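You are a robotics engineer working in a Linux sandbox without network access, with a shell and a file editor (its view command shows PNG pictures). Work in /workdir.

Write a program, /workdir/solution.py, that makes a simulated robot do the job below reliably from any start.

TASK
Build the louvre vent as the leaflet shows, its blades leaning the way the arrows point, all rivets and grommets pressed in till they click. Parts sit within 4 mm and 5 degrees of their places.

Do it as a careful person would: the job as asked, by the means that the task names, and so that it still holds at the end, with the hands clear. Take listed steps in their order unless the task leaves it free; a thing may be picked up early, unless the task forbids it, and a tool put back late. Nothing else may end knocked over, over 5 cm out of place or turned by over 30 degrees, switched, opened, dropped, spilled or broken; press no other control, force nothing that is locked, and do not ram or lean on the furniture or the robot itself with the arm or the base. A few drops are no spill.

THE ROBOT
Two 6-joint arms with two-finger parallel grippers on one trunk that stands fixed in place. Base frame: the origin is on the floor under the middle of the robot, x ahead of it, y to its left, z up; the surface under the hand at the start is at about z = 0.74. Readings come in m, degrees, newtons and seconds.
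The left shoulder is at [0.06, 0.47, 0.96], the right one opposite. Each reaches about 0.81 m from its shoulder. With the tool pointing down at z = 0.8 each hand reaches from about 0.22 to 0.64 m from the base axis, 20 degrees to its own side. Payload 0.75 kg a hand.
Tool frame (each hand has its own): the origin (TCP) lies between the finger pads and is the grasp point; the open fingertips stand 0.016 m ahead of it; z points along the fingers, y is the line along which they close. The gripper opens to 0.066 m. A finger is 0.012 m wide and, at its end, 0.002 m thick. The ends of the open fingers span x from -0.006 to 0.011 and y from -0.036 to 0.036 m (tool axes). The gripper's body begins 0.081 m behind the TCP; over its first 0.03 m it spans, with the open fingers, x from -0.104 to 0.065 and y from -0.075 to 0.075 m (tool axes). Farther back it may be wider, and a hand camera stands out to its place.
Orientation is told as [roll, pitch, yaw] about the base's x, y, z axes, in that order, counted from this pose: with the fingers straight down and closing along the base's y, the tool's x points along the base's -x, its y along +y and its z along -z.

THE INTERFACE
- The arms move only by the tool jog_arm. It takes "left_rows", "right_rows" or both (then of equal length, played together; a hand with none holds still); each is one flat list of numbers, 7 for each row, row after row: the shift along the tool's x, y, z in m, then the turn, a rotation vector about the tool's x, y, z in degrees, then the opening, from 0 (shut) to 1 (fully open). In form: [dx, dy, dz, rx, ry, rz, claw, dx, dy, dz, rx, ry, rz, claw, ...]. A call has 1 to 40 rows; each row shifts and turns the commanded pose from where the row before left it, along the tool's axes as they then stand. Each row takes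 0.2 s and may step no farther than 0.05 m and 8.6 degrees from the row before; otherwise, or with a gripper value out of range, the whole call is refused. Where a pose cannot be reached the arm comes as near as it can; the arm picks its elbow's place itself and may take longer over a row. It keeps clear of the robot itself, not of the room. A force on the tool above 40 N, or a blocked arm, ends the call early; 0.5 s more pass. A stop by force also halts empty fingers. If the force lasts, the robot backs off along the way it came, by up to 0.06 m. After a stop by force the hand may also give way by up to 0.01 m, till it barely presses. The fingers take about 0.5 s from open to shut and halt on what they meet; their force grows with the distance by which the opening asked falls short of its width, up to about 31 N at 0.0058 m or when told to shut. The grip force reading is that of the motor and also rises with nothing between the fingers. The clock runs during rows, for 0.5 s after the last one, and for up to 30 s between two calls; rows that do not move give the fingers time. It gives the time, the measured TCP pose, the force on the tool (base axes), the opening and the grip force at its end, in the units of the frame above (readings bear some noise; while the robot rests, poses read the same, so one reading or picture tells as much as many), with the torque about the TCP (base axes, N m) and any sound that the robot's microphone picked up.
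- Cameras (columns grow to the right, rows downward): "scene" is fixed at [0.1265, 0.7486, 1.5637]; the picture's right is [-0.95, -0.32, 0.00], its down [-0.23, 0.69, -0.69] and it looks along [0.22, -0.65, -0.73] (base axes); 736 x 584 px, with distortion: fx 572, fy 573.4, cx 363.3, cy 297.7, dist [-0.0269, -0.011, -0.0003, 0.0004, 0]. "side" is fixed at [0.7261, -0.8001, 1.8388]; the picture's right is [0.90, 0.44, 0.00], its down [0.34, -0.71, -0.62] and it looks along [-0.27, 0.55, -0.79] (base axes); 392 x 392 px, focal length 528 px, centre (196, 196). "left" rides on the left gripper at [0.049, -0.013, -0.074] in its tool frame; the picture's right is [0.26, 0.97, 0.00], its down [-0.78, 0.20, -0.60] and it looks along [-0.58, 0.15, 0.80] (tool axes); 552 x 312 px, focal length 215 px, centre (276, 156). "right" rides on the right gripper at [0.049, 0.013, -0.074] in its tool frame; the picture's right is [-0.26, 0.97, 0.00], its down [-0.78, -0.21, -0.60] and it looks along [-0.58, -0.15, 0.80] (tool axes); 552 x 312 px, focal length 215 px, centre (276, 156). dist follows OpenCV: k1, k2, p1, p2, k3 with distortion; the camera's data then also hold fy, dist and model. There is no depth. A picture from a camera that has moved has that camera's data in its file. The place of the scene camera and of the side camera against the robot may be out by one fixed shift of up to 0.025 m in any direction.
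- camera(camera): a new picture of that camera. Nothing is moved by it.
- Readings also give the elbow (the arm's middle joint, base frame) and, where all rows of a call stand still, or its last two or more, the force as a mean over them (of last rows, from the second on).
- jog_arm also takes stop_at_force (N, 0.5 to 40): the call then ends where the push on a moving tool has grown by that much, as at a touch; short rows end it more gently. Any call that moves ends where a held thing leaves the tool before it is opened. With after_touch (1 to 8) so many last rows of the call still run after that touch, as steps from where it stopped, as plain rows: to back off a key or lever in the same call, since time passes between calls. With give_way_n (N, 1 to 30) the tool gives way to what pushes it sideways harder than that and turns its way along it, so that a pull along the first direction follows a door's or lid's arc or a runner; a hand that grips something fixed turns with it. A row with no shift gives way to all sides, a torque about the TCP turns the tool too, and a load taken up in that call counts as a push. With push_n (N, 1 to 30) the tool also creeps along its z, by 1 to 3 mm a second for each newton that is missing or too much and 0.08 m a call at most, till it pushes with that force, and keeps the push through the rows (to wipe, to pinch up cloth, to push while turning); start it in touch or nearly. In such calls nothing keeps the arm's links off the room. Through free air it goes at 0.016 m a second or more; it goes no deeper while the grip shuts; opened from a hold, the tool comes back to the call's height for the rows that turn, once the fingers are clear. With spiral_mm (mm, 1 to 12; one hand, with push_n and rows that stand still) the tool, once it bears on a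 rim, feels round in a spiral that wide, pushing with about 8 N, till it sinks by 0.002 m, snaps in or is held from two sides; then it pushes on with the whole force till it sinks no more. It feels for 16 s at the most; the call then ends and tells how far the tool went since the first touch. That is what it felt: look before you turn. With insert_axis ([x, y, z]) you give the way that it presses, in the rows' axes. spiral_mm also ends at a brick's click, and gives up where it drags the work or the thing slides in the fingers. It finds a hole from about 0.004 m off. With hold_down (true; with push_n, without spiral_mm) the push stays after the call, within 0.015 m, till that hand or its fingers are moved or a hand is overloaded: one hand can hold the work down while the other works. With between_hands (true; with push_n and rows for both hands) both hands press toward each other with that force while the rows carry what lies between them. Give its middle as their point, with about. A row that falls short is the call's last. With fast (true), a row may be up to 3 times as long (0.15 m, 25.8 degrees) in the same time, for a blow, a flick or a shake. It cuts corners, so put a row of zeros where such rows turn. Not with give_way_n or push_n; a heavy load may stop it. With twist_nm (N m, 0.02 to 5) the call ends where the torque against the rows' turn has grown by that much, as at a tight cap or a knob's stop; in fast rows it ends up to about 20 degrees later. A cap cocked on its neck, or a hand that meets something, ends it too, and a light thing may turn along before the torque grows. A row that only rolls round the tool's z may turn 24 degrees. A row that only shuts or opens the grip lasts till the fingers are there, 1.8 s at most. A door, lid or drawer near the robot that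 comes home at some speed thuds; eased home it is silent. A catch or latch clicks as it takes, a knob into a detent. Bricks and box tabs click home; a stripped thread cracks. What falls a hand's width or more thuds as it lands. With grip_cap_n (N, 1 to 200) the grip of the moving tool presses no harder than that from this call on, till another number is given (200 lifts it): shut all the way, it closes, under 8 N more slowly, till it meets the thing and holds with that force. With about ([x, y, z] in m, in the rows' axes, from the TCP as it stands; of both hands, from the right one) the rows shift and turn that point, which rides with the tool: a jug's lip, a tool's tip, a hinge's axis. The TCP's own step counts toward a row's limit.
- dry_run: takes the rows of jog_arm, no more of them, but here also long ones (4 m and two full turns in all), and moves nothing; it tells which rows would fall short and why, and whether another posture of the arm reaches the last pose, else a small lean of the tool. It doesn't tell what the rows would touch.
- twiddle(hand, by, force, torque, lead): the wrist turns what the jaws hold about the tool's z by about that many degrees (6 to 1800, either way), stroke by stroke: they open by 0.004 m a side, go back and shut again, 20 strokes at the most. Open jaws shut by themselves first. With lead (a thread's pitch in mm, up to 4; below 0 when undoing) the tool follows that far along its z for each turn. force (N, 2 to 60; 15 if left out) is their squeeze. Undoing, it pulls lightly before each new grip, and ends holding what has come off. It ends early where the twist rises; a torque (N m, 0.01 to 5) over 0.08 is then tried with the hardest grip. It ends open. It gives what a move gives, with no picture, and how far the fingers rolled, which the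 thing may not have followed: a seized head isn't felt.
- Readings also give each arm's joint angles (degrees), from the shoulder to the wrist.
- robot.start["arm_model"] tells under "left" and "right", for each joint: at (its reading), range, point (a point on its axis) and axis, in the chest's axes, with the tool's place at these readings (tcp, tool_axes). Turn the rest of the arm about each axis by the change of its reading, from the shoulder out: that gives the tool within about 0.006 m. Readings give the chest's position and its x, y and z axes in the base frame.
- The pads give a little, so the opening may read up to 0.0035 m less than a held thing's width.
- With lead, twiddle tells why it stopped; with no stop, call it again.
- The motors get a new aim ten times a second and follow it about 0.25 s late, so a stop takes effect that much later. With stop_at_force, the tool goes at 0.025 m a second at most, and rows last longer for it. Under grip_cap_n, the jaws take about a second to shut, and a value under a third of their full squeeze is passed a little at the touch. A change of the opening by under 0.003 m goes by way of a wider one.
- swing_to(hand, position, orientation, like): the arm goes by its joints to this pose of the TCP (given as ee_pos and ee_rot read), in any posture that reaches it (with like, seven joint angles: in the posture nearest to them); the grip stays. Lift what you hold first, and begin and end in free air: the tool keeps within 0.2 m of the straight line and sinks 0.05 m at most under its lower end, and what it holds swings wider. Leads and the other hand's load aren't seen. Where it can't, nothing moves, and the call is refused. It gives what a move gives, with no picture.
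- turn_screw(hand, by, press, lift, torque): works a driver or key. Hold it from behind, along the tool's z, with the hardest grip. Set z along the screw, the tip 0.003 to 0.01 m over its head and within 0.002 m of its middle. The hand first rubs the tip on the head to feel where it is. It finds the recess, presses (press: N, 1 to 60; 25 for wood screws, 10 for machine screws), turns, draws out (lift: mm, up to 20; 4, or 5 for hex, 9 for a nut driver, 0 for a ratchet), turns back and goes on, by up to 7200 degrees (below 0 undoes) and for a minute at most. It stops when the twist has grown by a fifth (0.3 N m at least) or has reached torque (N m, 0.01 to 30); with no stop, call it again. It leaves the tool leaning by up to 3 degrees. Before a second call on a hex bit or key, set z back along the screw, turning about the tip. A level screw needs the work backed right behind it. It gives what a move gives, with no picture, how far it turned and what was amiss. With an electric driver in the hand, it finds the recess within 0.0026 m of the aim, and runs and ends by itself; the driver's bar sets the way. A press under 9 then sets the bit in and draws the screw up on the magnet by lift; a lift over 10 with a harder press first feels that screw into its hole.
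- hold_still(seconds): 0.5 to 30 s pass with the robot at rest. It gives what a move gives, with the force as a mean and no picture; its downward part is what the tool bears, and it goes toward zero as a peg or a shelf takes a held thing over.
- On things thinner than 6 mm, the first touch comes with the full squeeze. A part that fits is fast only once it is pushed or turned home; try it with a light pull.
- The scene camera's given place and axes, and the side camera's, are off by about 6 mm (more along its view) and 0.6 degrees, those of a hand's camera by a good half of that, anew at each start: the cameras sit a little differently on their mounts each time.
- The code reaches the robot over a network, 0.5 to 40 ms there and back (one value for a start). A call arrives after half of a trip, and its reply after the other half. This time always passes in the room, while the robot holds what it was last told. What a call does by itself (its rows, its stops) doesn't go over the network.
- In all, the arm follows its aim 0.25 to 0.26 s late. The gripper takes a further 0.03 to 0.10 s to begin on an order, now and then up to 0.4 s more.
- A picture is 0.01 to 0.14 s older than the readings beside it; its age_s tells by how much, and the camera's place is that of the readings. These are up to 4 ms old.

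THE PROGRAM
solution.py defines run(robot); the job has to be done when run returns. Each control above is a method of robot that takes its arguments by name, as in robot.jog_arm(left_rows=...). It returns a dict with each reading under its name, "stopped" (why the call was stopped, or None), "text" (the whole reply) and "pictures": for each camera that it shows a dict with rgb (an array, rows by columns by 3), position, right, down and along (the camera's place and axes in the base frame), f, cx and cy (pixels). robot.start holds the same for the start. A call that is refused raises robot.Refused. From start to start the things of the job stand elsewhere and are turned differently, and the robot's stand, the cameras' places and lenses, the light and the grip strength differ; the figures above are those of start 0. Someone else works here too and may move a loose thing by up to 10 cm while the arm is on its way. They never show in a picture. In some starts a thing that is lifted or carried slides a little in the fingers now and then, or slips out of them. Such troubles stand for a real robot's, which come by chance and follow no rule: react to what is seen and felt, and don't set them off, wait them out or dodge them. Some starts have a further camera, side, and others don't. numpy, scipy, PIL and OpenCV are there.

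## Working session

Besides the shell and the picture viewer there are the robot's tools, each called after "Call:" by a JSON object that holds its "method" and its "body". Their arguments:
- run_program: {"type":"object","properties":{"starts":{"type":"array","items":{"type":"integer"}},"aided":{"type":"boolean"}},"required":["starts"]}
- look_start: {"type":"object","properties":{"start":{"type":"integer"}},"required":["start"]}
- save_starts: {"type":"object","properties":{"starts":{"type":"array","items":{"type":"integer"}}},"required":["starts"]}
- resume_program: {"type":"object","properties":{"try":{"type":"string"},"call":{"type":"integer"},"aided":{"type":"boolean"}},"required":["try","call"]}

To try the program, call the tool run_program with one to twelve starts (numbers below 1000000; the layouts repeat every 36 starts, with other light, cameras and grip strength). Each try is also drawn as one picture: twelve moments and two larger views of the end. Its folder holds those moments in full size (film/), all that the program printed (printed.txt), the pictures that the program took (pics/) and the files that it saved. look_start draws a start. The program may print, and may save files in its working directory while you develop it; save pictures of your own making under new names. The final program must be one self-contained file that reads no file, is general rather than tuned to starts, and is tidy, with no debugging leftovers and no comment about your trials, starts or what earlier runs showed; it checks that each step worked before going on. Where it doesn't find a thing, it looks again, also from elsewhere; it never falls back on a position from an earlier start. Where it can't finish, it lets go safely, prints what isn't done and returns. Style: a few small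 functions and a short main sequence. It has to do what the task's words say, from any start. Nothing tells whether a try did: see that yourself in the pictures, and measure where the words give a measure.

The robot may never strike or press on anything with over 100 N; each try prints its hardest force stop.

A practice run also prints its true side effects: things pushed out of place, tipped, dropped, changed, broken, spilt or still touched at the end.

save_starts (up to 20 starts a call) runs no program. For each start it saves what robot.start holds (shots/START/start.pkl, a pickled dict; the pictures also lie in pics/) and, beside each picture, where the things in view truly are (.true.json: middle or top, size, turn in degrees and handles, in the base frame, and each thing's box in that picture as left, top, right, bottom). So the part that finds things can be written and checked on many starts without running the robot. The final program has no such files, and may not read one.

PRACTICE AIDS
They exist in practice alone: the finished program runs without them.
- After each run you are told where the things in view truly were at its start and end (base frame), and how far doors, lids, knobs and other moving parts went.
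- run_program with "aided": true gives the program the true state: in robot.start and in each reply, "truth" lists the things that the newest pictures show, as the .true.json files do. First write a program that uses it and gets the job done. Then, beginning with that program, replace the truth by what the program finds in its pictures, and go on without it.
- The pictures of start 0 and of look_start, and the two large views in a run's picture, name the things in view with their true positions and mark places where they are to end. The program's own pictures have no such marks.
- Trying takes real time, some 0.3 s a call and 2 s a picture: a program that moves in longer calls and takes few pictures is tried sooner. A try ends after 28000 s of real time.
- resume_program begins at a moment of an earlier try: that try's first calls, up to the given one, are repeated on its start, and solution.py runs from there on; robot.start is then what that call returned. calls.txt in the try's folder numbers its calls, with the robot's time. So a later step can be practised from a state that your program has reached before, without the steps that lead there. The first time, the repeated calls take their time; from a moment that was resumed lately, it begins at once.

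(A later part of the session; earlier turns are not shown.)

```bash
cd /workdir && cat src/e_shapes.py src/f_belief.py src/g_arm.py
```

```text
# ---------------------------------------------------------------- the kit's shapes (mm; x away from the robot, z up from each foot)

TABLE, PLATE, FOOT, RIM, SLOT_LEAN = -12, 14, 10, 62, 36


def at(x, y, z):
    return shift(x * MM, y * MM, z * MM)


def robot_shape():
    """The robot's platform with the arms' feet, in the base frame."""
    robot = Shape().solid((-200, 190), (-650, 650), (760, 835))
    for s in (-1, 1):
        robot.solid((-40, 150), (s * 380, s * 560), (835, 1000))
    return robot


def hand_shape():
    """A nearly shut hand with its cameras and its wrist, in the tool's frame."""
    hand = Shape().solid((-8, 12), (-15, 15), (15, -5)).solid((-16, 17), (-27, 27), (-5, -25)).solid((-25, 30), (-46, 46), (-25, -63))
    hand.solid((-20, 20), (-75, 75), (-63, -85)).solid((20, 65), (-25, 25), (-63, -85))
    return hand.solid((-104, -20), (-25, 25), (-85, -125)).solid((-35, 35), (-40, 40), (-85, -235))


def table_shape():
    """The table, the leaflet that leans on it and room for whatever else lies there, round the board's first place."""
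    table = Shape().solid((-270, 500), (-900, 900), (-50, TABLE))
    for step in range(8):
        table.solid((168 + 23 * step, 450), (-310, 150), (TABLE, 30 + 40 * step))
    return table.solid((200, 450), (-900, 900), (TABLE, 50)).solid((-270, 500), (-900, -415), (TABLE, 40))


def board_shape():
    board = Shape().block((-245, 124), (-399, 399), (TABLE, 0))
    board.block((-225, -130), (166.7, 381), (0, PLATE))
    for k in range(4):
        board.ring(-150, 189.9 + 55 * k, PLATE, 3.3)
    for s in (-1, 1):
        board.block((-230, -135), (s * 47.8, s * 61.8), (0, 14)).block((-235, -50), (-285 + s * 62.3, -285 + s * 76.8), (0, 14))
    for s, t in SIGNS:
        board.path([(s * x, t * y, 7.7) for x, y in ((64, 139), (64, 150.7), (98, 150.7), (98, 113.6), (86.5, 113.6))])
        board.solid((s * 64, s * 98), (t * 139, t * 150.7), (0, 7.7)).solid((s * 86.5, s * 98), (t * 113.6, t * 150.7), (0, 7.7))
    return board


def housing_shape():
    """With its arrows pointing to -x."""
    housing = Shape().rect((-103.4, 103.4), (-94.8, 94.8), RIM).rect((-81.4, 81.4), (-91.5, 91.5), RIM)
    housing.rect((-67.8, 67.8), (-77.4, 77.4), FOOT).rect((-67.8, 67.8), (-77.4, 77.4), 7)
    for s in (-1, 1):
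        housing.solid((s * 81.4, s * 84.5), (-94.8, 94.8), (0, RIM)).solid((-84.5, 84.5), (s * 91.5, s * 94.8), (0, RIM))
        housing.solid((s * 81.4, s * 103.4), (-94.8, 94.8), (59, RIM)).solid((-85.6, 85.6), (s * 91.5, s * 138.2), (0, FOOT))
        housing.solid((s * 67.8, s * 81.4), (-91.5, 91.5), (7, FOOT)).solid((-81.4, 81.4), (s * 77.4, s * 91.5), (7, FOOT))
        housing.rect((-85.6, 85.6), (s * 94.8, s * 138.2), FOOT).rect((-24.8, 24.8), (s * 106.1, s * 129.6), FOOT)
        arrow = ((21.5, 0), (2, 9.3), (2, 3.2), (-21.3, 3.2), (-21.3, -3.2), (2, -3.2), (2, -9.3))
        housing.path([(-x, s * 117.9 + y, FOOT) for x, y in arrow], closed=True)
        housing.path([(s * 84.5, -94.8, 0), (s * 84.5, 94.8, 0)])
    for s, t in SIGNS:
        housing.ring(s * 55, t * 122, FOOT, 4.3).ring(s * 94, t * 62, RIM, 2.9).path([(s * 84.5, t * 94.8, FOOT), (s * 84.5, t * 94.8, 59)])
    return housing


def comb_shape():
    """Lengthwise along y, with the tops of its slots leaning to -y."""
    outline, slope = [(-77.5, 0), (-80.5, 3), (-80.5, 46)], np.tan(SLOT_LEAN * DEG)
    for y in -71.8 + 24 * np.arange(6):
        outline += [(y, 46), (y + 28 * slope, 18), (y + 28 * slope + 4.1, 18), (y + 6, 43.4), (y + 6, 46)]
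    outline += [(80.5, 46), (80.5, 3), (77.5, 0)]
    comb = Shape().solid((-5.3, 5.3), (-80.5, 80.5), (0, 46))
    for x in (-5.3, 5.3):
        comb.path([(x, y, z) for y, z in outline], closed=True)
    for y in [y for y, z in outline if z == 46]:
        comb.path([(-5.3, y, 46), (5.3, y, 46)])
    return comb


def blade_shape():
    """Lengthwise along y, standing on the edge that has the ears."""
    blade = Shape().solid((-1.3, 1.3), (-90, 90), (0, 30)).solid((-1.3, 1.3), (-72, 72), (0, 46))
    for x in (-1.3, 1.3):
        blade.path([(x, y, z) for y, z in ((-90, 0), (-90, 30), (-72, 30), (-72, 46), (72, 46), (72, 30), (90, 30), (90, 0))], closed=True)
    return blade


def screen_shape():
    screen = Shape().rect((-76.5, 76.5), (-90.2, 90.2), 3).solid((-76.5, 76.5), (-90.2, 90.2), (0, 3))
    for s in (-1, 1):
        screen.rect((-66, 66), (s * 6.6, s * 79.5), 3)
    return screen.block((-19.5, 19.5), (-5.6, 5.6), (3, 17.5))


def frame_shape():
    frame = Shape().rect((-106, 106), (-98.2, 98.2), 12).rect((-78, 78), (-74, 74), 12).block((79, 83), (-39, 39), (12, 36))
    for s in (-1, 1):
        frame.solid((s * 78, s * 106), (-98.2, 98.2), (9, 12)).solid((-106, 106), (s * 74, s * 98.2), (9, 12))
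        frame.solid((-106, 106), (s * 96, s * 98.2), (0, 12))
    for s, t in SIGNS:
        frame.ring(s * 94, t * 62, 12, 3.2)
    return frame


class Pin(Shape):
    """A round head with a bevelled top on a tapered stem; its origin lies under the head."""

    def __init__(self, radius, height, bevel, stem_radius, stem, bore=0):
        super().__init__()
        self.radius, self.height, self.stem, self.bore = radius, height, stem, bore
        self.profiles = (((radius, 0), (radius, height - bevel[1]), (radius - bevel[0], height)),
                         ((stem_radius - 0.8, -stem), (stem_radius, 1.5 - stem), (stem_radius, 0)))
        for r, zs in ((radius, (0, height)), (stem_radius, (-stem, 0))):
            self.solid((-0.85 * r, 0.85 * r), (-0.85 * r, 0.85 * r), zs)

    def seen_from(self, eye):
        """The rims and flanks that show from this place."""
        outline, facing, away, up = Shape(), np.arctan2(eye[1], eye[0]), np.hypot(*eye[:2]) / MM, eye[2] / MM
        for profile in self.profiles:
            flanks = [np.arccos(np.clip((r + (R - r) / (H - h) * (up - h)) / away, -1, 1)) for (r, h), (R, H) in zip(profile, profile[1:])]
            halves = [np.pi * (up < profile[0][1]), *flanks, np.pi * (up > profile[-1][1])]
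            for (r, z), half in zip(profile, np.maximum(halves[:-1], halves[1:])):
                angles = facing + np.linspace(-half, half, int(half * np.sqrt(r)) + 3)
                outline.path(np.c_[1.02 * r * np.cos(angles), 1.02 * r * np.sin(angles), z + 0 * angles])
            for ends, half, side in [(profile[k:k + 2], flanks[k], side) for k in (0, 1) for side in (-1, 1) if 0 < flanks[k] < np.pi]:
                outline.path([(r * np.cos(facing + side * half), r * np.sin(facing + side * half), z) for r, z in ends], piece=4)
        if self.bore and up > self.height:
            outline.ring(0, 0, self.height, self.bore)
        middles = outline.edges.mean(1)
        rays = middles[:, None] + np.linspace(0.5, 25, 30)[:, None] * MM * unit(eye)
        inside = (np.hypot(rays[..., 0], rays[..., 1]) < self.radius * MM) & (np.abs(rays[..., 2] / MM - self.height / 2) < self.height / 2)
        on_stem = (middles[:, 2] < 1e-6) & (np.hypot(*middles.T[:2]) < 0.7 * self.radius * MM)
        outline.edges = outline.edges[~(inside.any(1) & on_stem)]
        return outline


# ---------------------------------------------------------------- what is known, and how surely

SEEN, FOUND, CLEAR = 0.47, 0.55, 0.63
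HAND_SHAPE = hand_shape()


class Belief:
    """A Kalman filter over unknowns of six numbers each: poses, and the errors of joint readings."""

    def __init__(self):
        self.guesses, self.doubt = [], np.zeros((0, 0))

    def linearise(self, function):
        T, slopes = function(), np.zeros((6, len(self.doubt)))
        for guess in self.guesses:
            value = guess.value
            guess.bump(np.arange(1, 7) * 1e-4)
            matters = np.abs(function() - T).max() > 1e-9
            for k in range(6 * matters):
                guess.value = value
                guess.bump(np.eye(6)[k] * 1e-5)
                slopes[:, guess.slot.start + k] = gap(T, function()) / 1e-5
            guess.value = value
        return T, slopes

    def update(self, slopes, before, change, after):
        """Takes in that a pose with these slopes moved by change, and its doubt from before to after."""
        gain = self.doubt @ slopes.T @ np.linalg.inv(before)
        self.doubt = self.doubt - gain @ (before - after) @ gain.T
        self.doubt = (self.doubt + self.doubt.T) / 2
        for guess in self.guesses:
            guess.bump(gain[guess.slot] @ change)

    def measure(self, function, T, noise):
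        """Takes in that the pose function() was found to be T."""
        prior, slopes = self.linearise(function)
        before = slopes @ self.doubt @ slopes.T + doubt_of(0.2, 0.1)
        share = before @ np.linalg.inv(before + noise)
        self.update(slopes, before, share @ gap(prior, T), before - share @ before)

    def widened(self, guesses):
        """The doubt if these guesses were far less sure than is believed."""
        doubt = self.doubt.copy()
        for guess in guesses:
            doubt[guess.slot, guess.slot] += guess.slack
        return doubt


class Guess:
    def __init__(self, belief, value, doubt):
        self.belief, self.slot = belief, slice(len(belief.doubt), len(belief.doubt) + 6)
        belief.guesses.append(self)
        belief.doubt = np.pad(belief.doubt, (0, 6))
        self.reset(value, doubt)

    def reset(self, value, doubt):
        self.value, self.slack = value, 25 * doubt
        self.fade(0, doubt)

    def fade(self, keep, doubt):
        self.belief.doubt[self.slot] *= keep
        self.belief.doubt[:, self.slot] *= keep
        self.belief.doubt[self.slot, self.slot] += doubt

    def bump(self, change):
        self.value = self.value + change if self.value.ndim == 1 else self.value @ nudge(change)


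class Thing:
    """Something with a shape. Its place is told in the frame of what carries it: another thing, a hand or the room."""

    def __init__(self, cell, name, shape, carrier, place, doubt):
        self.name, self.shape, self.carrier, self.place = name, shape, carrier, Guess(cell.belief, place, doubt)
        cell.things.append(self)

    def pose(self):
        return self.carrier.pose() @ self.place.value if self.carrier else self.place.value

    def hand_over(self, carrier, doubt, place=None):
        self.place.reset(inv(carrier.pose()) @ self.pose() if place is None else place, doubt)
        self.carrier = carrier

    def loosen(self, mm, degrees, about=np.eye(4)):
        self.place.fade(1, moved_doubt(about, doubt_of(mm, degrees)))


class View:
    """One picture from a hand's camera."""

    def __init__(self, arm):
        picture = arm.cell.robot.camera(camera=arm.hand)["pictures"][arm.hand]
        axes = Rotation.from_matrix(np.array([picture[key] for key in ("right", "down", "along")]).T).as_matrix()
        arm.note(pose(picture["position"], axes) @ inv(MOUNTS[arm.hand]))
        self.arm, self.cell, self.image = arm, arm.cell, edge_image(picture["rgb"])
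        self.blocked = finger_mask(arm.mount.value, arm.opening)

    def place_of(self, thing):
        return inv(self.arm.eye()) @ thing.pose()

    def others(self, thing):
        things = [other for other in self.cell.things if other is not thing and len(other.shape.edges)]
        return [(other.shape, self.place_of(other)) for other in things] + [(HAND_SHAPE, inv(self.arm.eye()) @ self.arm.other().pose())]

    def odds(self, thing, turned):
        """Log odds of the picture's edges if the thing were turned so."""
        T = self.place_of(thing) @ turned
        probes = Probes(self.image, self.blocked, in_sight(thing.shape, T, self.others(thing)), T, 4)
        return probes.weight @ probes.evidence[:, 6:11].max(1) if probes.count else 0

    def fit(self, shape, function, others=(), loose=()):
        """Matches a shape that is expected at the camera-frame pose function(), and learns from it if it is there.

        If the match is not clear, it is tried again as though the loose guesses had shifted unnoticed."""
        belief, best = self.cell.belief, None
        prior, slopes = belief.linearise(function)
        outline, bar = in_sight(shape, prior, others), SEEN
        for doubt in (belief.doubt, belief.widened(loose)):
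            before = slopes @ doubt @ slopes.T + doubt_of(0.2, 0.1)
            T, after, quality = match(self.image, self.blocked, outline, prior, before)
            if quality > bar:
                best, belief.doubt = (before, gap(prior, T), after), doubt
            if quality > CLEAR:
                break
            bar = max(FOUND, quality + 0.06)
        if best:
            belief.update(slopes, *best)
        return best is not None

    def sees(self, thing):
        return self.fit(thing.shape, lambda: self.place_of(thing), self.others(thing), [thing.place])

    def locate(self):
        """Learns where the camera is from all the landmarks at once."""
        board, whole = self.cell.board, Shape()
        whole.edges = np.concatenate([carry(inv(board.pose()) @ thing.pose(), thing.shape.edges) for thing in self.cell.landmarks])
        return self.fit(whole, lambda: self.place_of(board), self.others(None), [self.arm.flex, board.place])

    def best_of(self, shape, poses, doubt, others=()):
        """The quality and the fitted pose of the best of some poses in the room."""
        fits = [match(self.image, self.blocked, in_sight(shape, T, others), T, doubt) for T in inv(self.arm.eye()) @ np.reshape(poses, (-1, 4, 4))]
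        return max(((quality, self.arm.eye() @ T) for T, _, quality in fits), key=lambda fit: fit[0], default=(0, None))

    def likeliest(self, shape, poses, count):
        """A few unlike ones out of very many poses in the room."""
        order, chosen = np.argsort(-sweep(self.image, self.blocked, shape, inv(self.arm.eye()) @ poses)), []
        while len(order) and len(chosen) < count:
            chosen.append(poses[order[0]])
            order = order[np.abs(poses[order] - chosen[-1])[:, :3].reshape(-1, 12) @ np.tile([0.05, 0.05, 0.05, 1], 3) > 0.02]
        return chosen

    def blobs(self, tint, least):
        """Points just over the board's plane where something small has more of this tint than what is round it, strongest first."""
        xs, ys = np.meshgrid(np.arange(-0.3, 0.25, 0.002), np.arange(-0.44, 0.6, 0.002))
        points = carry(self.cell.board.pose(), np.dstack([xs, ys, np.full_like(xs, 0.008)]))
        pixels = project(carry(inv(self.arm.eye()), points)).astype(np.float32)
        tone = cv2.remap(self.image @ np.float32(tint), pixels, None, cv2.INTER_LINEAR, borderMode=cv2.BORDER_REPLICATE)
        tone, unseen = cv2.GaussianBlur(tone, (0, 0), 1.7), cv2.remap(self.blocked.view(np.uint8), pixels, None, cv2.INTER_NEAREST, borderValue=1)
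        around = np.sort([np.roll(tone, (round(10 * np.sin(a)), round(10 * np.cos(a))), (0, 1)) for a in np.arange(10) * np.pi / 5], 0)
        score = np.where(unseen | (tone < least), 0, tone - around[-3])
        peaks = (score > 0.55) & (score == cv2.dilate(score, np.ones((13, 13))))
        return points[peaks][np.argsort(-(score + tone)[peaks])]


def flat_places(middle, reach, yaws, step=0.006):
    """A grid of poses round the pose middle, shifted and turned in the level plane."""
    shifts = [shift(x, y) for x in np.arange(-reach[0], reach[0] + 1e-6, step) for y in np.arange(-reach[1], reach[1] + 1e-6, step)]
    turned = [pose(middle[:3, 3], turn(Z * yaw * DEG) @ middle[:3, :3]) for yaw in yaws]
    return (np.array(shifts)[:, None] @ np.array(turned)).reshape(-1, 4, 4)


# ---------------------------------------------------------------- moving an arm

class Trouble(Exception):
    """A step did not go as it should."""


def raised(T, mm):
    return shift(z=mm * MM) @ T


class Arm:
    def __init__(self, cell, hand):
        self.cell, self.hand, self.side = cell, hand, 1 if hand == "left" else -1
        self.claw, self.parked, self.adrift = 1.0, False, True
        self.q = self.held = self.undo = self.view = None
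        self.bias, self.friction = np.zeros(6), FRICTION
        self.offsets = Guess(cell.belief, np.zeros(6), np.diag((np.array([1.2, 0.6, 0.8, 3, 1.5, 1.8]) * DEG) ** 2))
        self.flex = Guess(cell.belief, np.zeros(6), doubt_of(0.8, 0.2))
        self.mount = Guess(cell.belief, MOUNTS[hand], doubt_of(3, 0.35))
        self.read(cell.robot.start)
        self.aim = chain(hand, self.q)[0]

    def other(self):
        return self.cell.arms[self.hand == "left"]

    def read(self, reply):
        axes = Rotation.from_euler("xyz", reply[self.hand + "_ee_rot"], degrees=True).as_matrix() @ DOWN
        self.note(pose(reply[self.hand + "_ee_pos"], axes))
        self.opening, self.force = reply[self.hand + "_opening"], np.array(reply[self.hand + "_wrist_force"])

    def note(self, T):
        """Takes a reading of the tool's pose. What was learnt of the arm's flex fades as its posture changes."""
        q = joints_for(self.hand, T)
        keep = 1 if self.q is None else np.exp(-np.abs(q - self.q) @ [2, 2, 1.5, 1, 1, 0.7])
        self.q, self.flex.value = q, self.flex.value * keep
        self.flex.fade(keep, (1 - keep ** 2) * doubt_of(0.7, 0.2) + (1 - keep) ** 3 * doubt_of(2.5, 0.5))

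    def pose(self, q=None):
        """Where the tool truly is when the joints read q."""
        return chain(self.hand, (self.q if q is None else q) + self.offsets.value)[0] @ nudge(self.flex.value)

    def eye(self):
        return self.pose() @ self.mount.value

    def joints(self, T):
        return joints_for(self.hand, T @ inv(nudge(self.flex.value))) - self.offsets.value

    def margin(self, T):
        """Degrees that the joints have to spare at this pose."""
        q = self.joints(T)
        return np.minimum(q - LOWEST, HIGHEST - q).min() / DEG

    def room(self, T, opening=None, ignore=()):
        """The gap in mm between the hand, with what it holds, and everything else."""
        points = hand_points(self.opening if opening is None else opening)
        if self.held and self.held not in ignore:
            points = np.r_[points, carry(self.held.place.value, self.held.shape.surface())]
        return self.cell.clearance(carry(T, points), ignore) / MM

    def command(self, q):
        return chain(self.hand, np.clip(q - sag(self.hand, q), LOWEST - 4 * DEG, HIGHEST + 3.7 * DEG))[0]

    def swing(self, q):
        """Goes to these joint readings through free air, and so makes the commanded pose known."""
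        T = self.command(q)
        self.cell.call("swing_to", hand=self.hand, position=T[:3, 3].tolist(), like=np.insert(q / DEG, 2, 0).tolist(),
                       orientation=Rotation.from_matrix(T[:3, :3] @ DOWN).as_euler("xyz", degrees=True).tolist())
        self.aim, self.adrift = T, False

    def send(self, aims):
        """Plays commanded poses, one a row."""
        rows = []
        for T in aims:
            step = gap(self.aim, T)
            for left in range(int(max(np.linalg.norm(step[:3]) / 0.047, np.linalg.norm(step[3:]) / DEG / 8.4)) + 1, 0, -1):
                step = gap(self.aim, T) / left
                rows.append([*step[:3], *step[3:] / DEG, self.claw])
                self.aim = self.aim @ nudge(step)
        for first in range(0, len(rows), 40):
            reply = self.cell.call("jog_arm", **{self.hand + "_rows": np.ravel(rows[first:first + 40]).tolist()})
            if reply["stopped"] or "short by" in reply["text"]:
                self.aim, self.adrift = chain(self.hand, self.q)[0], True
                raise Trouble(f"the {self.hand} arm was stopped")

    def follow(self, path, push=None):
        """Runs through joint readings, leading each joint by its friction and by what the push (N) needs.

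        Without a push the way is free, so the arm learns its friction from where it ends, and then rests."""
        T, jacobian = chain(self.hand, self.q)
        effort = 0 if push is None else jacobian[:3].T @ (push @ T[:3, :3]) / STIFFNESS
        ways = np.clip((np.diff([self.q, *path], axis=0) + effort) / (0.05 * DEG), -1, 1)
        aims = [self.command(q + effort + self.bias + self.friction * way) for q, way in zip(path, ways)]
        self.send(aims + [aims[-1]] + (push is None) * [aims[-1], self.command(path[-1] + self.bias)])
        if push is None:
            miss = np.clip(path[-1] - self.q, -0.4 * DEG, 0.4 * DEG) * [0.25, 0.3, 0.25, 0.1, 0.2, 0.1]
            self.bias = np.clip(self.bias + miss, -0.7 * DEG, 0.7 * DEG)
            self.friction = np.clip(self.friction + miss * ways[-1], 0.5 * FRICTION, 1.5 * FRICTION)

    def line(self, start, end, speed):
        way = gap(start, end)
        count = int(max(np.linalg.norm(way[:3]), np.linalg.norm(way[3:]) / 4) / (0.2 * speed)) + 1
        return [np.clip(self.joints(start @ nudge(way * share)), LOWEST - 3 * DEG, HIGHEST + 2 * DEG) for share in np.arange(1, count + 1) / count]

    def glide(self, T, speed=0.06, push=None):
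        self.follow(self.line(self.pose(), T, speed), push)

    def relax(self):
        self.send([self.command(self.q + self.bias)])

    def error(self, T):
        """How far the fingertips are from a pose, in mm; the height counts less."""
        way = carry(T, FINGERTIP) - carry(self.pose(), FINGERTIP)
        return max(np.linalg.norm(way * [1, 1, 0.6]), 0.07 * np.linalg.norm(gap(self.pose(), T)[3:])) / MM

    def settle(self, T, within, tries=6):
        """Corrects the pose in free air till it is within so many mm."""
        for attempt in range(tries):
            if self.error(T) < within * (1 + attempt / 8):
                break
            self.glide(T)

    def move(self, T):
        """Goes up, across and down to a pose, as low as is safe."""
        start = self.pose()
        for height in max(start[2, 3], T[2, 3]) + np.arange(0, 0.2, 0.02):
            ends = [shift(z=height - end[2, 3]) @ end for end in (start, T)]
            first, last = [np.clip(self.joints(end), LOWEST, HIGHEST) for end in ends]
            count = int(np.abs((last - first) / DEG / [3, 3, 5, 7, 7, 7.5]).max() * 1.2) + 1
            across = [first + (last - first) * share for share in np.interp(np.arange(1, count + 1) / count, (0, 0.15, 0.85, 1), (0, 0.08, 0.92, 1))]
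            if all(self.room(self.pose(q)) > 15 for q in across):
                break
        if self.adrift:
            self.glide(ends[0])
            self.swing(first)
        self.bias = self.bias * [0, 0.7, 0.3, 0, 0, 0]
        self.follow(self.line(self.pose(), ends[0], 0.1) + across + self.line(ends[1], T, 0.1))

    def park(self):
        if not self.parked:
            self.move(hand_pose((0.34, self.side * 0.42, 0.98), -self.side * 10, 10))
        self.parked = True

    def travel(self, T):
        self.other().park()
        self.parked = False
        self.move(T)

    def grip(self, width):
        self.claw = float(np.clip(width * MM / FULL_OPENING, 0, 1))
        self.send([self.aim] * 3)

    def look(self, *things):
        """Takes a picture and finds the camera's place by the fixed things. Tells whether these things are where they are thought to be."""
        self.view = View(self)
        self.view.locate()
        for landmark in self.cell.landmarks[2:]:
            landmark in things or self.view.sees(landmark)
        return all([self.view.sees(thing) for thing in things])
```

```bash
cd /workdir && cat src/h_cell.py src/i_find.py
```

```text
# ---------------------------------------------------------------- the parts and the work place

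Grasp = namedtuple("Grasp", "pose width cost")


def grasp_at(point, lean=0, yaw=0, beyond=0):
    """The tool's pose in a part's frame: its fingertips lie so far beyond the point, leaning about their closing line."""
    return hand_pose(np.array(point) * MM, yaw) @ spin(Y, -lean) @ pose(Z * beyond * MM - FINGERTIP)


def edge_grasps(width, spots, lowest, leans, yaw=0):
    """Grasps at spots (x, y, cost) that keep the fingertips' lower corner at the height lowest."""
    return [Grasp(grasp_at((x, y, lowest + 5 * abs(np.sin(lean * DEG))), lean, yaw), width, cost + abs(lean - 8) / 10)
            for x, y, cost in spots for lean in leans]


def pin_grasps(pin):
    """Grasps of a pin's head from above, from the side and from below, and of the whole pin by its ends."""
    for lean, sign in itertools.product((0, 10, 20, 30, 40, 50, 60, 70, 120, 130, 135, 140), (1, -1)):
        up = 2.6 + 5 * np.sin(lean * DEG) + 2.5 * abs(np.cos(lean * DEG))
        T = grasp_at((0, 0, up if lean < 90 else pin.height - up), sign * lean, beyond=2.5)
        yield Grasp(T, 2 * pin.radius, abs(min(lean, 70) - 12) / 10 + (sign < 0))
    for sign in (1, -1):
        yield Grasp(at(0, 0, (pin.height - pin.stem) / 2) @ spin(X, sign * 90) @ grasp_at((0, 0, -4.5)), pin.height + pin.stem, 6)


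class Kind:
    """What all parts of one sort share: shape, grasps, how many turns about z leave them alike and, for pins, their tint."""

    def __init__(self, name, shape, grasps, turns, tint=None):
        self.name, self.shape, self.grasps, self.tint = name, shape, sorted(grasps, key=lambda grasp: grasp.cost), tint
        self.is_pin = tint is not None
        self.turns = [spin(Z, 360 * k / turns) for k in range(turns)]


GROMMET_SHAPE, RIVET_SHAPE = Pin(8.85, 10, (0.75, 1.8), 4, 6, 3.4), Pin(7.3, 10, (0.8, 2.2), 2.8, 12)
BORDERS = [(x, y, -x / 24) for x in (-12, -36, -60) for y in (86, -86)]
GROMMET = Kind("grommet", GROMMET_SHAPE, pin_grasps(GROMMET_SHAPE), 24, ((-1, 0, 0), -4.4))
RIVET = Kind("rivet", RIVET_SHAPE, pin_grasps(RIVET_SHAPE), 24, ((0, -1, 0), 0.3))
SCREEN = Kind("screen", screen_shape(), edge_grasps(12, ((0, 0, 0), (-8, 0, 1)), 7, (0, 10, 15, 20)), 2)
COMB = Kind("comb", comb_shape(), edge_grasps(11, ((0, -7, 0), (0, -31, 2)), 39, (0, 10, 20, 30, 40), 90), 1)
BLADE = Kind("blade", blade_shape(), edge_grasps(3, ((0, 0, 0), (0, -15, 0.3), (0, -30, 1)), 37, (0, 10, 20, 30), 90), 2)
FRAME = Kind("frame", frame_shape(), edge_grasps(24, BORDERS, 4, (0, 10, 20, 30, 40)) + edge_grasps(24, BORDERS, 4, (0, -15, -30), 180), 1)


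class Part(Thing):
    """A part of the kit. While it is lost, it is thought to be out of the way under the table."""

    def __init__(self, cell, kind, place, doubt):
        super().__init__(cell, kind.name, kind.shape, cell.board, place, doubt)
        self.kind = kind

    def lost(self):
        return self.pose()[2, 3] < 0.6

    def lose(self, cell):
        self.hand_over(cell.table, doubt_of(1, 1), inv(cell.table.pose()) @ pose((*self.pose()[:2, 3], 0.5)))


def straight(*distances, way=Z):
    return [pose(way * mm * MM) for mm in distances]


class Seat:
    """A place for a part, with the steps that lead there: shifts and tilts in the carrier's axes. The fingers let go at the last one.

    A part snaps into it, is watched by the other hand on its way in, or need only be laid there roughly."""

    def __init__(self, carrier, place, steps, manner="plain", cost=0):
        self.carrier, self.place, self.steps, self.manner, self.cost = carrier, place, steps, manner, cost

    def pose(self, step=np.eye(4)):
        return self.carrier.pose() @ pose(self.place[:3, 3]) @ step @ pose(axes=self.place[:3, :3])

    def way(self):
        """The direction that leads out of the seat."""
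        return unit((self.pose(self.steps[-2]) - self.pose(self.steps[-1]))[:3, 3])


class Cell:
    def __init__(self, robot):
        self.robot, self.belief, self.things, self.snaps = robot, Belief(), [], 0
        self.arms = Arm(self, "left"), Arm(self, "right")
        Thing(self, "robot", robot_shape(), None, np.eye(4), np.zeros((6, 6)))
        self.table = Thing(self, "table", table_shape(), None, shift(0.57, -0.02, 0.752), doubt_of([100, 100, 4], [0.1, 0.1, 5]))
        self.board = Thing(self, "board", board_shape(), self.table, np.eye(4), doubt_of([1, 1, 0.01], [0.01, 0.01, 0.2]))
        self.housing = Thing(self, "housing", housing_shape(), self.board, np.eye(4), doubt_of([0.6, 0.6, 0.1], [0.02, 0.02, 0.3]))
        self.landmarks = [self.housing, self.board]
        self.grommets = [Part(self, GROMMET, at(-205, 189.9 + 55 * k, PLATE), doubt_of([0.8, 0.8, 0.5], 0.5)) for k in range(4)]
        self.screen = Part(self, SCREEN, at(42, -285.5, 0), doubt_of([3, 3, 0.2], [0.1, 0.1, 1]))
        self.combs = [Part(self, COMB, at(x, -0.5, 0), doubt_of([0.6, 2, 0.2], [0.1, 0.7, 0.3])) for x in (-155, -210)]
        self.blades = [Part(self, BLADE, at(-65 - 31 * k, -285.5, 0), doubt_of([0.6, 2, 0.2], [0.1, 1.5, 0.3])) for k in range(6)]
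        self.frame = Part(self, FRAME, at(20, 300, -200), doubt_of(1, 1))
        self.rivets = [Part(self, RIVET, at(-180, 280, -200), doubt_of(1, 1)) for _ in range(4)]

    def clearance(self, points, ignore=()):
        things = [thing for thing in self.things if thing not in ignore and thing.carrier not in self.arms]
        return min(thing.shape.distance(carry(inv(thing.pose()), points)) for thing in things)

    def jolt(self):
        """Allows for the little that fitting a part may have shifted the loose landmarks."""
        for thing in self.landmarks:
            thing.loosen([0.3, 0.3, 0.02], [0.01, 0.01, 0.1])

    def call(self, control, **arguments):
        """Makes a move, takes its readings and counts the pins that were heard to snap in and did not pop out."""
        try:
            reply = getattr(self.robot, control)(**arguments)
        except self.robot.Refused as refusal:
            raise Trouble(f"a move was refused ({refusal})") from refusal
        for arm in self.arms:
            arm.read(reply)
        heard = reply["text"].partition("heard:")[2].partition("\n")[0]
        self.snaps += heard.count("snap") + heard.count("click") - heard.count("pop")
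        return reply


# ---------------------------------------------------------------- finding things

def viewpoints(arm, point, distance, slants, headings):
    """Poses of the hand from which its camera sees a point between the open fingers, at these slants and facing these ways."""
    camera = MOUNTS[arm.hand][:3, 3]
    spot = camera + distance * unit(FINGERTIP + 0.02 * Z - camera)
    return [hand_pose(point, toward, slant - 22, toward) @ pose(-spot * far) for far in (1, 1.3, 1.7, 2.2) for slant in slants for toward in headings]


def look_at(cell, point, distance, slant=7):
    """Brings the nearer hand's camera over a point, slanting by at least so many degrees, and takes a picture."""
    arm = min(cell.arms, key=lambda arm: np.linalg.norm(point - SHOULDERS[arm.hand]) - 0.03 * arm.side)
    poses = viewpoints(arm, point, distance, range(slant, 75, 7), (0, heading(point - SHOULDERS[arm.hand])))
    arm.claw = 1.0
    arm.travel(max(poses, key=lambda T: min(arm.margin(T), arm.room(T, FULL_OPENING) - 15, 5)))
    arm.look()
    return arm.view


def watch(arm, point):
    """Brings a hand's camera to look in from its own side while the other hand works at a point."""
    def ease(T):
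        apart = HAND_SHAPE.distance(carry(inv(arm.other().pose()) @ T, hand_points(FULL_OPENING))) / MM
        return min(arm.margin(T), arm.room(T, FULL_OPENING) - 25, apart - 50, 5)

    arm.claw, arm.parked = 1.0, False
    arm.move(max(viewpoints(arm, point, 0.28, (50, 57, 64, 43), -arm.side * np.array([70, 55, 85, 40])), key=ease))


def calibrate(arm):
    """Takes up a known pose and learns the camera's place on the hand from the fingers."""
    arm.swing(joints_for(arm.hand, hand_pose((0.36, arm.side * 0.17, 1.04), 0, 15)))
    view = View(arm)
    view.blocked[:] = False
    view.fit(finger_outline(arm.opening), lambda: inv(arm.mount.value))


def find_housing(cell, anchor):
    """Finds the housing, and with it the place of what it rides on: the table with the board, or the board alone."""
    places = flat_places(cell.board.pose(), (0.15, 0.2), range(-12, 13, 4))
    for (x, y), arm in itertools.product(((0.42, 0.1), (0.5, 0.15), (0.38, 0)), cell.arms):
        arm.travel(hand_pose((x, arm.side * y, 1.02), -arm.side * 20, 22, -arm.side * 40))
        view = View(arm)
        quality, T = view.best_of(cell.housing.shape, view.likeliest(cell.housing.shape, places, 6), doubt_of([10, 10, 8], 3))
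        if quality > FOUND:
            level = pose((*T[:2, 3], cell.board.pose()[2, 3]), turn(Z * heading(T[:3, 0]) * DEG))
            anchor.place.value = anchor.place.value @ inv(anchor.pose()) @ level @ inv(cell.housing.pose()) @ anchor.pose()
            anchor.loosen([25, 25, 0.1], [0.01, 0.01, 4])
            cell.belief.measure(lambda: view.place_of(cell.housing), inv(arm.eye()) @ T, doubt_of(2, 0.5))
            if view.locate():
                return
    raise Trouble("the housing was not found")


def orient(cell, thing, mark):
    """Tells which way round a thing lies that looks alike after half a turn, but for a mark at this place (mm) on it."""
    odds = 0
    for side, distance in ((1, 0.2), (-1, 0.2), (1, 0.15), (-1, 0.15)):
        view = look_at(cell, carry(thing.pose(), np.array(mark) * [side, side, 1] * MM), distance, 25)
        odds += view.sees(thing) * (view.odds(thing, np.eye(4)) - view.odds(thing, spin(Z, 180)))
        if abs(odds) > 8:
            break
    if odds < 0:
        thing.place.reset(thing.place.value @ spin(Z, 180), doubt_of([1, 1, 0.5], [0.2, 0.2, 0.4]))


def rest_poses(cell, pin, eye, point):
    """How a pin may stand or lie on something, if its head is seen along the ray from the eye through the point."""
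    half, board = pin.shape.height / 2, cell.board.pose()
    stances = [(np.eye(4), pin.shape.stem + half), (spin(X, 180), half)]
    stances += [(spin(Z, yaw) @ spin(Y, 90), pin.shape.radius) for yaw in range(0, 360, 20)]
    for level, (stance, height) in itertools.product((TABLE, 0, FOOT, PLATE), stances):
        head = eye + (point - eye) * (board[2, 3] + (level + height) * MM - eye[2]) / (point - eye)[2]
        foot = head - Z * height * MM
        if cell.clearance(np.array([foot - 2 * MM * Z]), [pin]) < 3 * MM and cell.clearance(np.array([foot + 4 * MM * Z]), [pin]) > 0:
            yield pose(head) @ stance @ at(0, 0, -half)


def level_doubt(T, mm, degrees):
    """The doubt of a part at the pose T, told along and about the room's axes."""
    return moved_doubt(pose(axes=T[:3, :3].T), doubt_of(mm, degrees))


def strays(view, pin):
    """Blobs of a pin's tint that no other pin accounts for."""
    eye = view.arm.eye()[:3, 3]
    known = [carry(other.pose(), Z * 5 * MM) - eye for other in view.cell.things if other.shape is pin.shape and not other.lost()]
    return [point for point in view.blobs(*pin.kind.tint)
            if all(np.linalg.norm(np.cross(unit(point - eye), other)) > 11 * MM for other in known)]


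def identify(cell, pin, point):
    """Has a close look at a blob, and takes it for the pin if it has its shape."""
    view = look_at(cell, point, 0.14, 25)
    near = [blob for blob in strays(view, pin) if np.linalg.norm(blob - point) < 0.03]
    if not near:
        return False
    point, others = min(near, key=lambda blob: np.linalg.norm(blob - point)), view.others(pin)
    fits = [view.best_of(pin.shape, [T], level_doubt(T, [2, 2, 0.5], [0.5, 0.5, 7]), others) for T in rest_poses(cell, pin, view.arm.eye()[:3, 3], point)]
    quality, T = max(fits, key=lambda fit: fit[0], default=(0, None))
    if quality > SEEN:
        ground = cell.board if cell.board.shape.distance(carry(inv(cell.board.pose()), [T[:3, 3] * [1, 1, 0] + Z * 0.747])) < 0 else cell.table
        pin.hand_over(ground, level_doubt(T, [2, 2, 0.5], [0.5, 0.5, 5]), inv(ground.pose()) @ T)
        view.sees(pin)
    return quality > SEEN


def spot(view, part, point):
    """Looks in one picture for a part that rests on its foot, turned any way, near a point."""
    board = view.cell.board
    places = flat_places(pose((*point[:2], board.pose()[2, 3])), (0.12, 0.12), range(0, 180, 4))
    for twin in [other for other in view.cell.things if other.shape is part.shape and not other.lost()]:
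        places = places[np.abs(carry(inv(twin.pose()), places[:, :3, 3])[:, 0]) > 0.012]
    poses, doubt = view.likeliest(part.shape, places, 3), doubt_of([5, 5, 3], [2, 2, 3])
    quality, T = view.best_of(part.shape, [T @ spin(Z, yaw) for T in poses for yaw in (0, 90, 180, 270)], doubt, view.others(part))
    if quality > FOUND:
        part.hand_over(board, doubt, inv(board.pose()) @ T)
        view.sees(part)


def seek(cell, *parts):
    """Finds what it can of some lost parts of one kind, looking first where they were last and then all over the work place."""
    first = np.r_[parts[0].pose()[:2, 3], cell.board.pose()[2, 3]]
    points = carry(cell.board.pose(), [(x, y, 0) for x in (-0.21, -0.08, 0.08) for y in (-0.28, 0.05, 0.36)])
    for point in [first, *sorted(points, key=lambda point: np.linalg.norm(point - first))]:
        missing = [part for part in parts if part.lost()]
        if not missing:
            return
        view = look_at(cell, point, 0.36)
        if not missing[0].kind.is_pin:
            spot(view, missing[0], point)
            continue
        for blob in strays(view, missing[0])[:6]:
            if missing and identify(cell, missing[0], blob):
                missing.pop(0)


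def find(cell, part):
    """Makes sure that a part's place is known."""
    if part.lost():
        seek(cell, part)
        if part.lost():
            raise Trouble(f"the {part.name} was not found")
        if part.kind is FRAME:
            orient(cell, part, (81, 0, 20))
```

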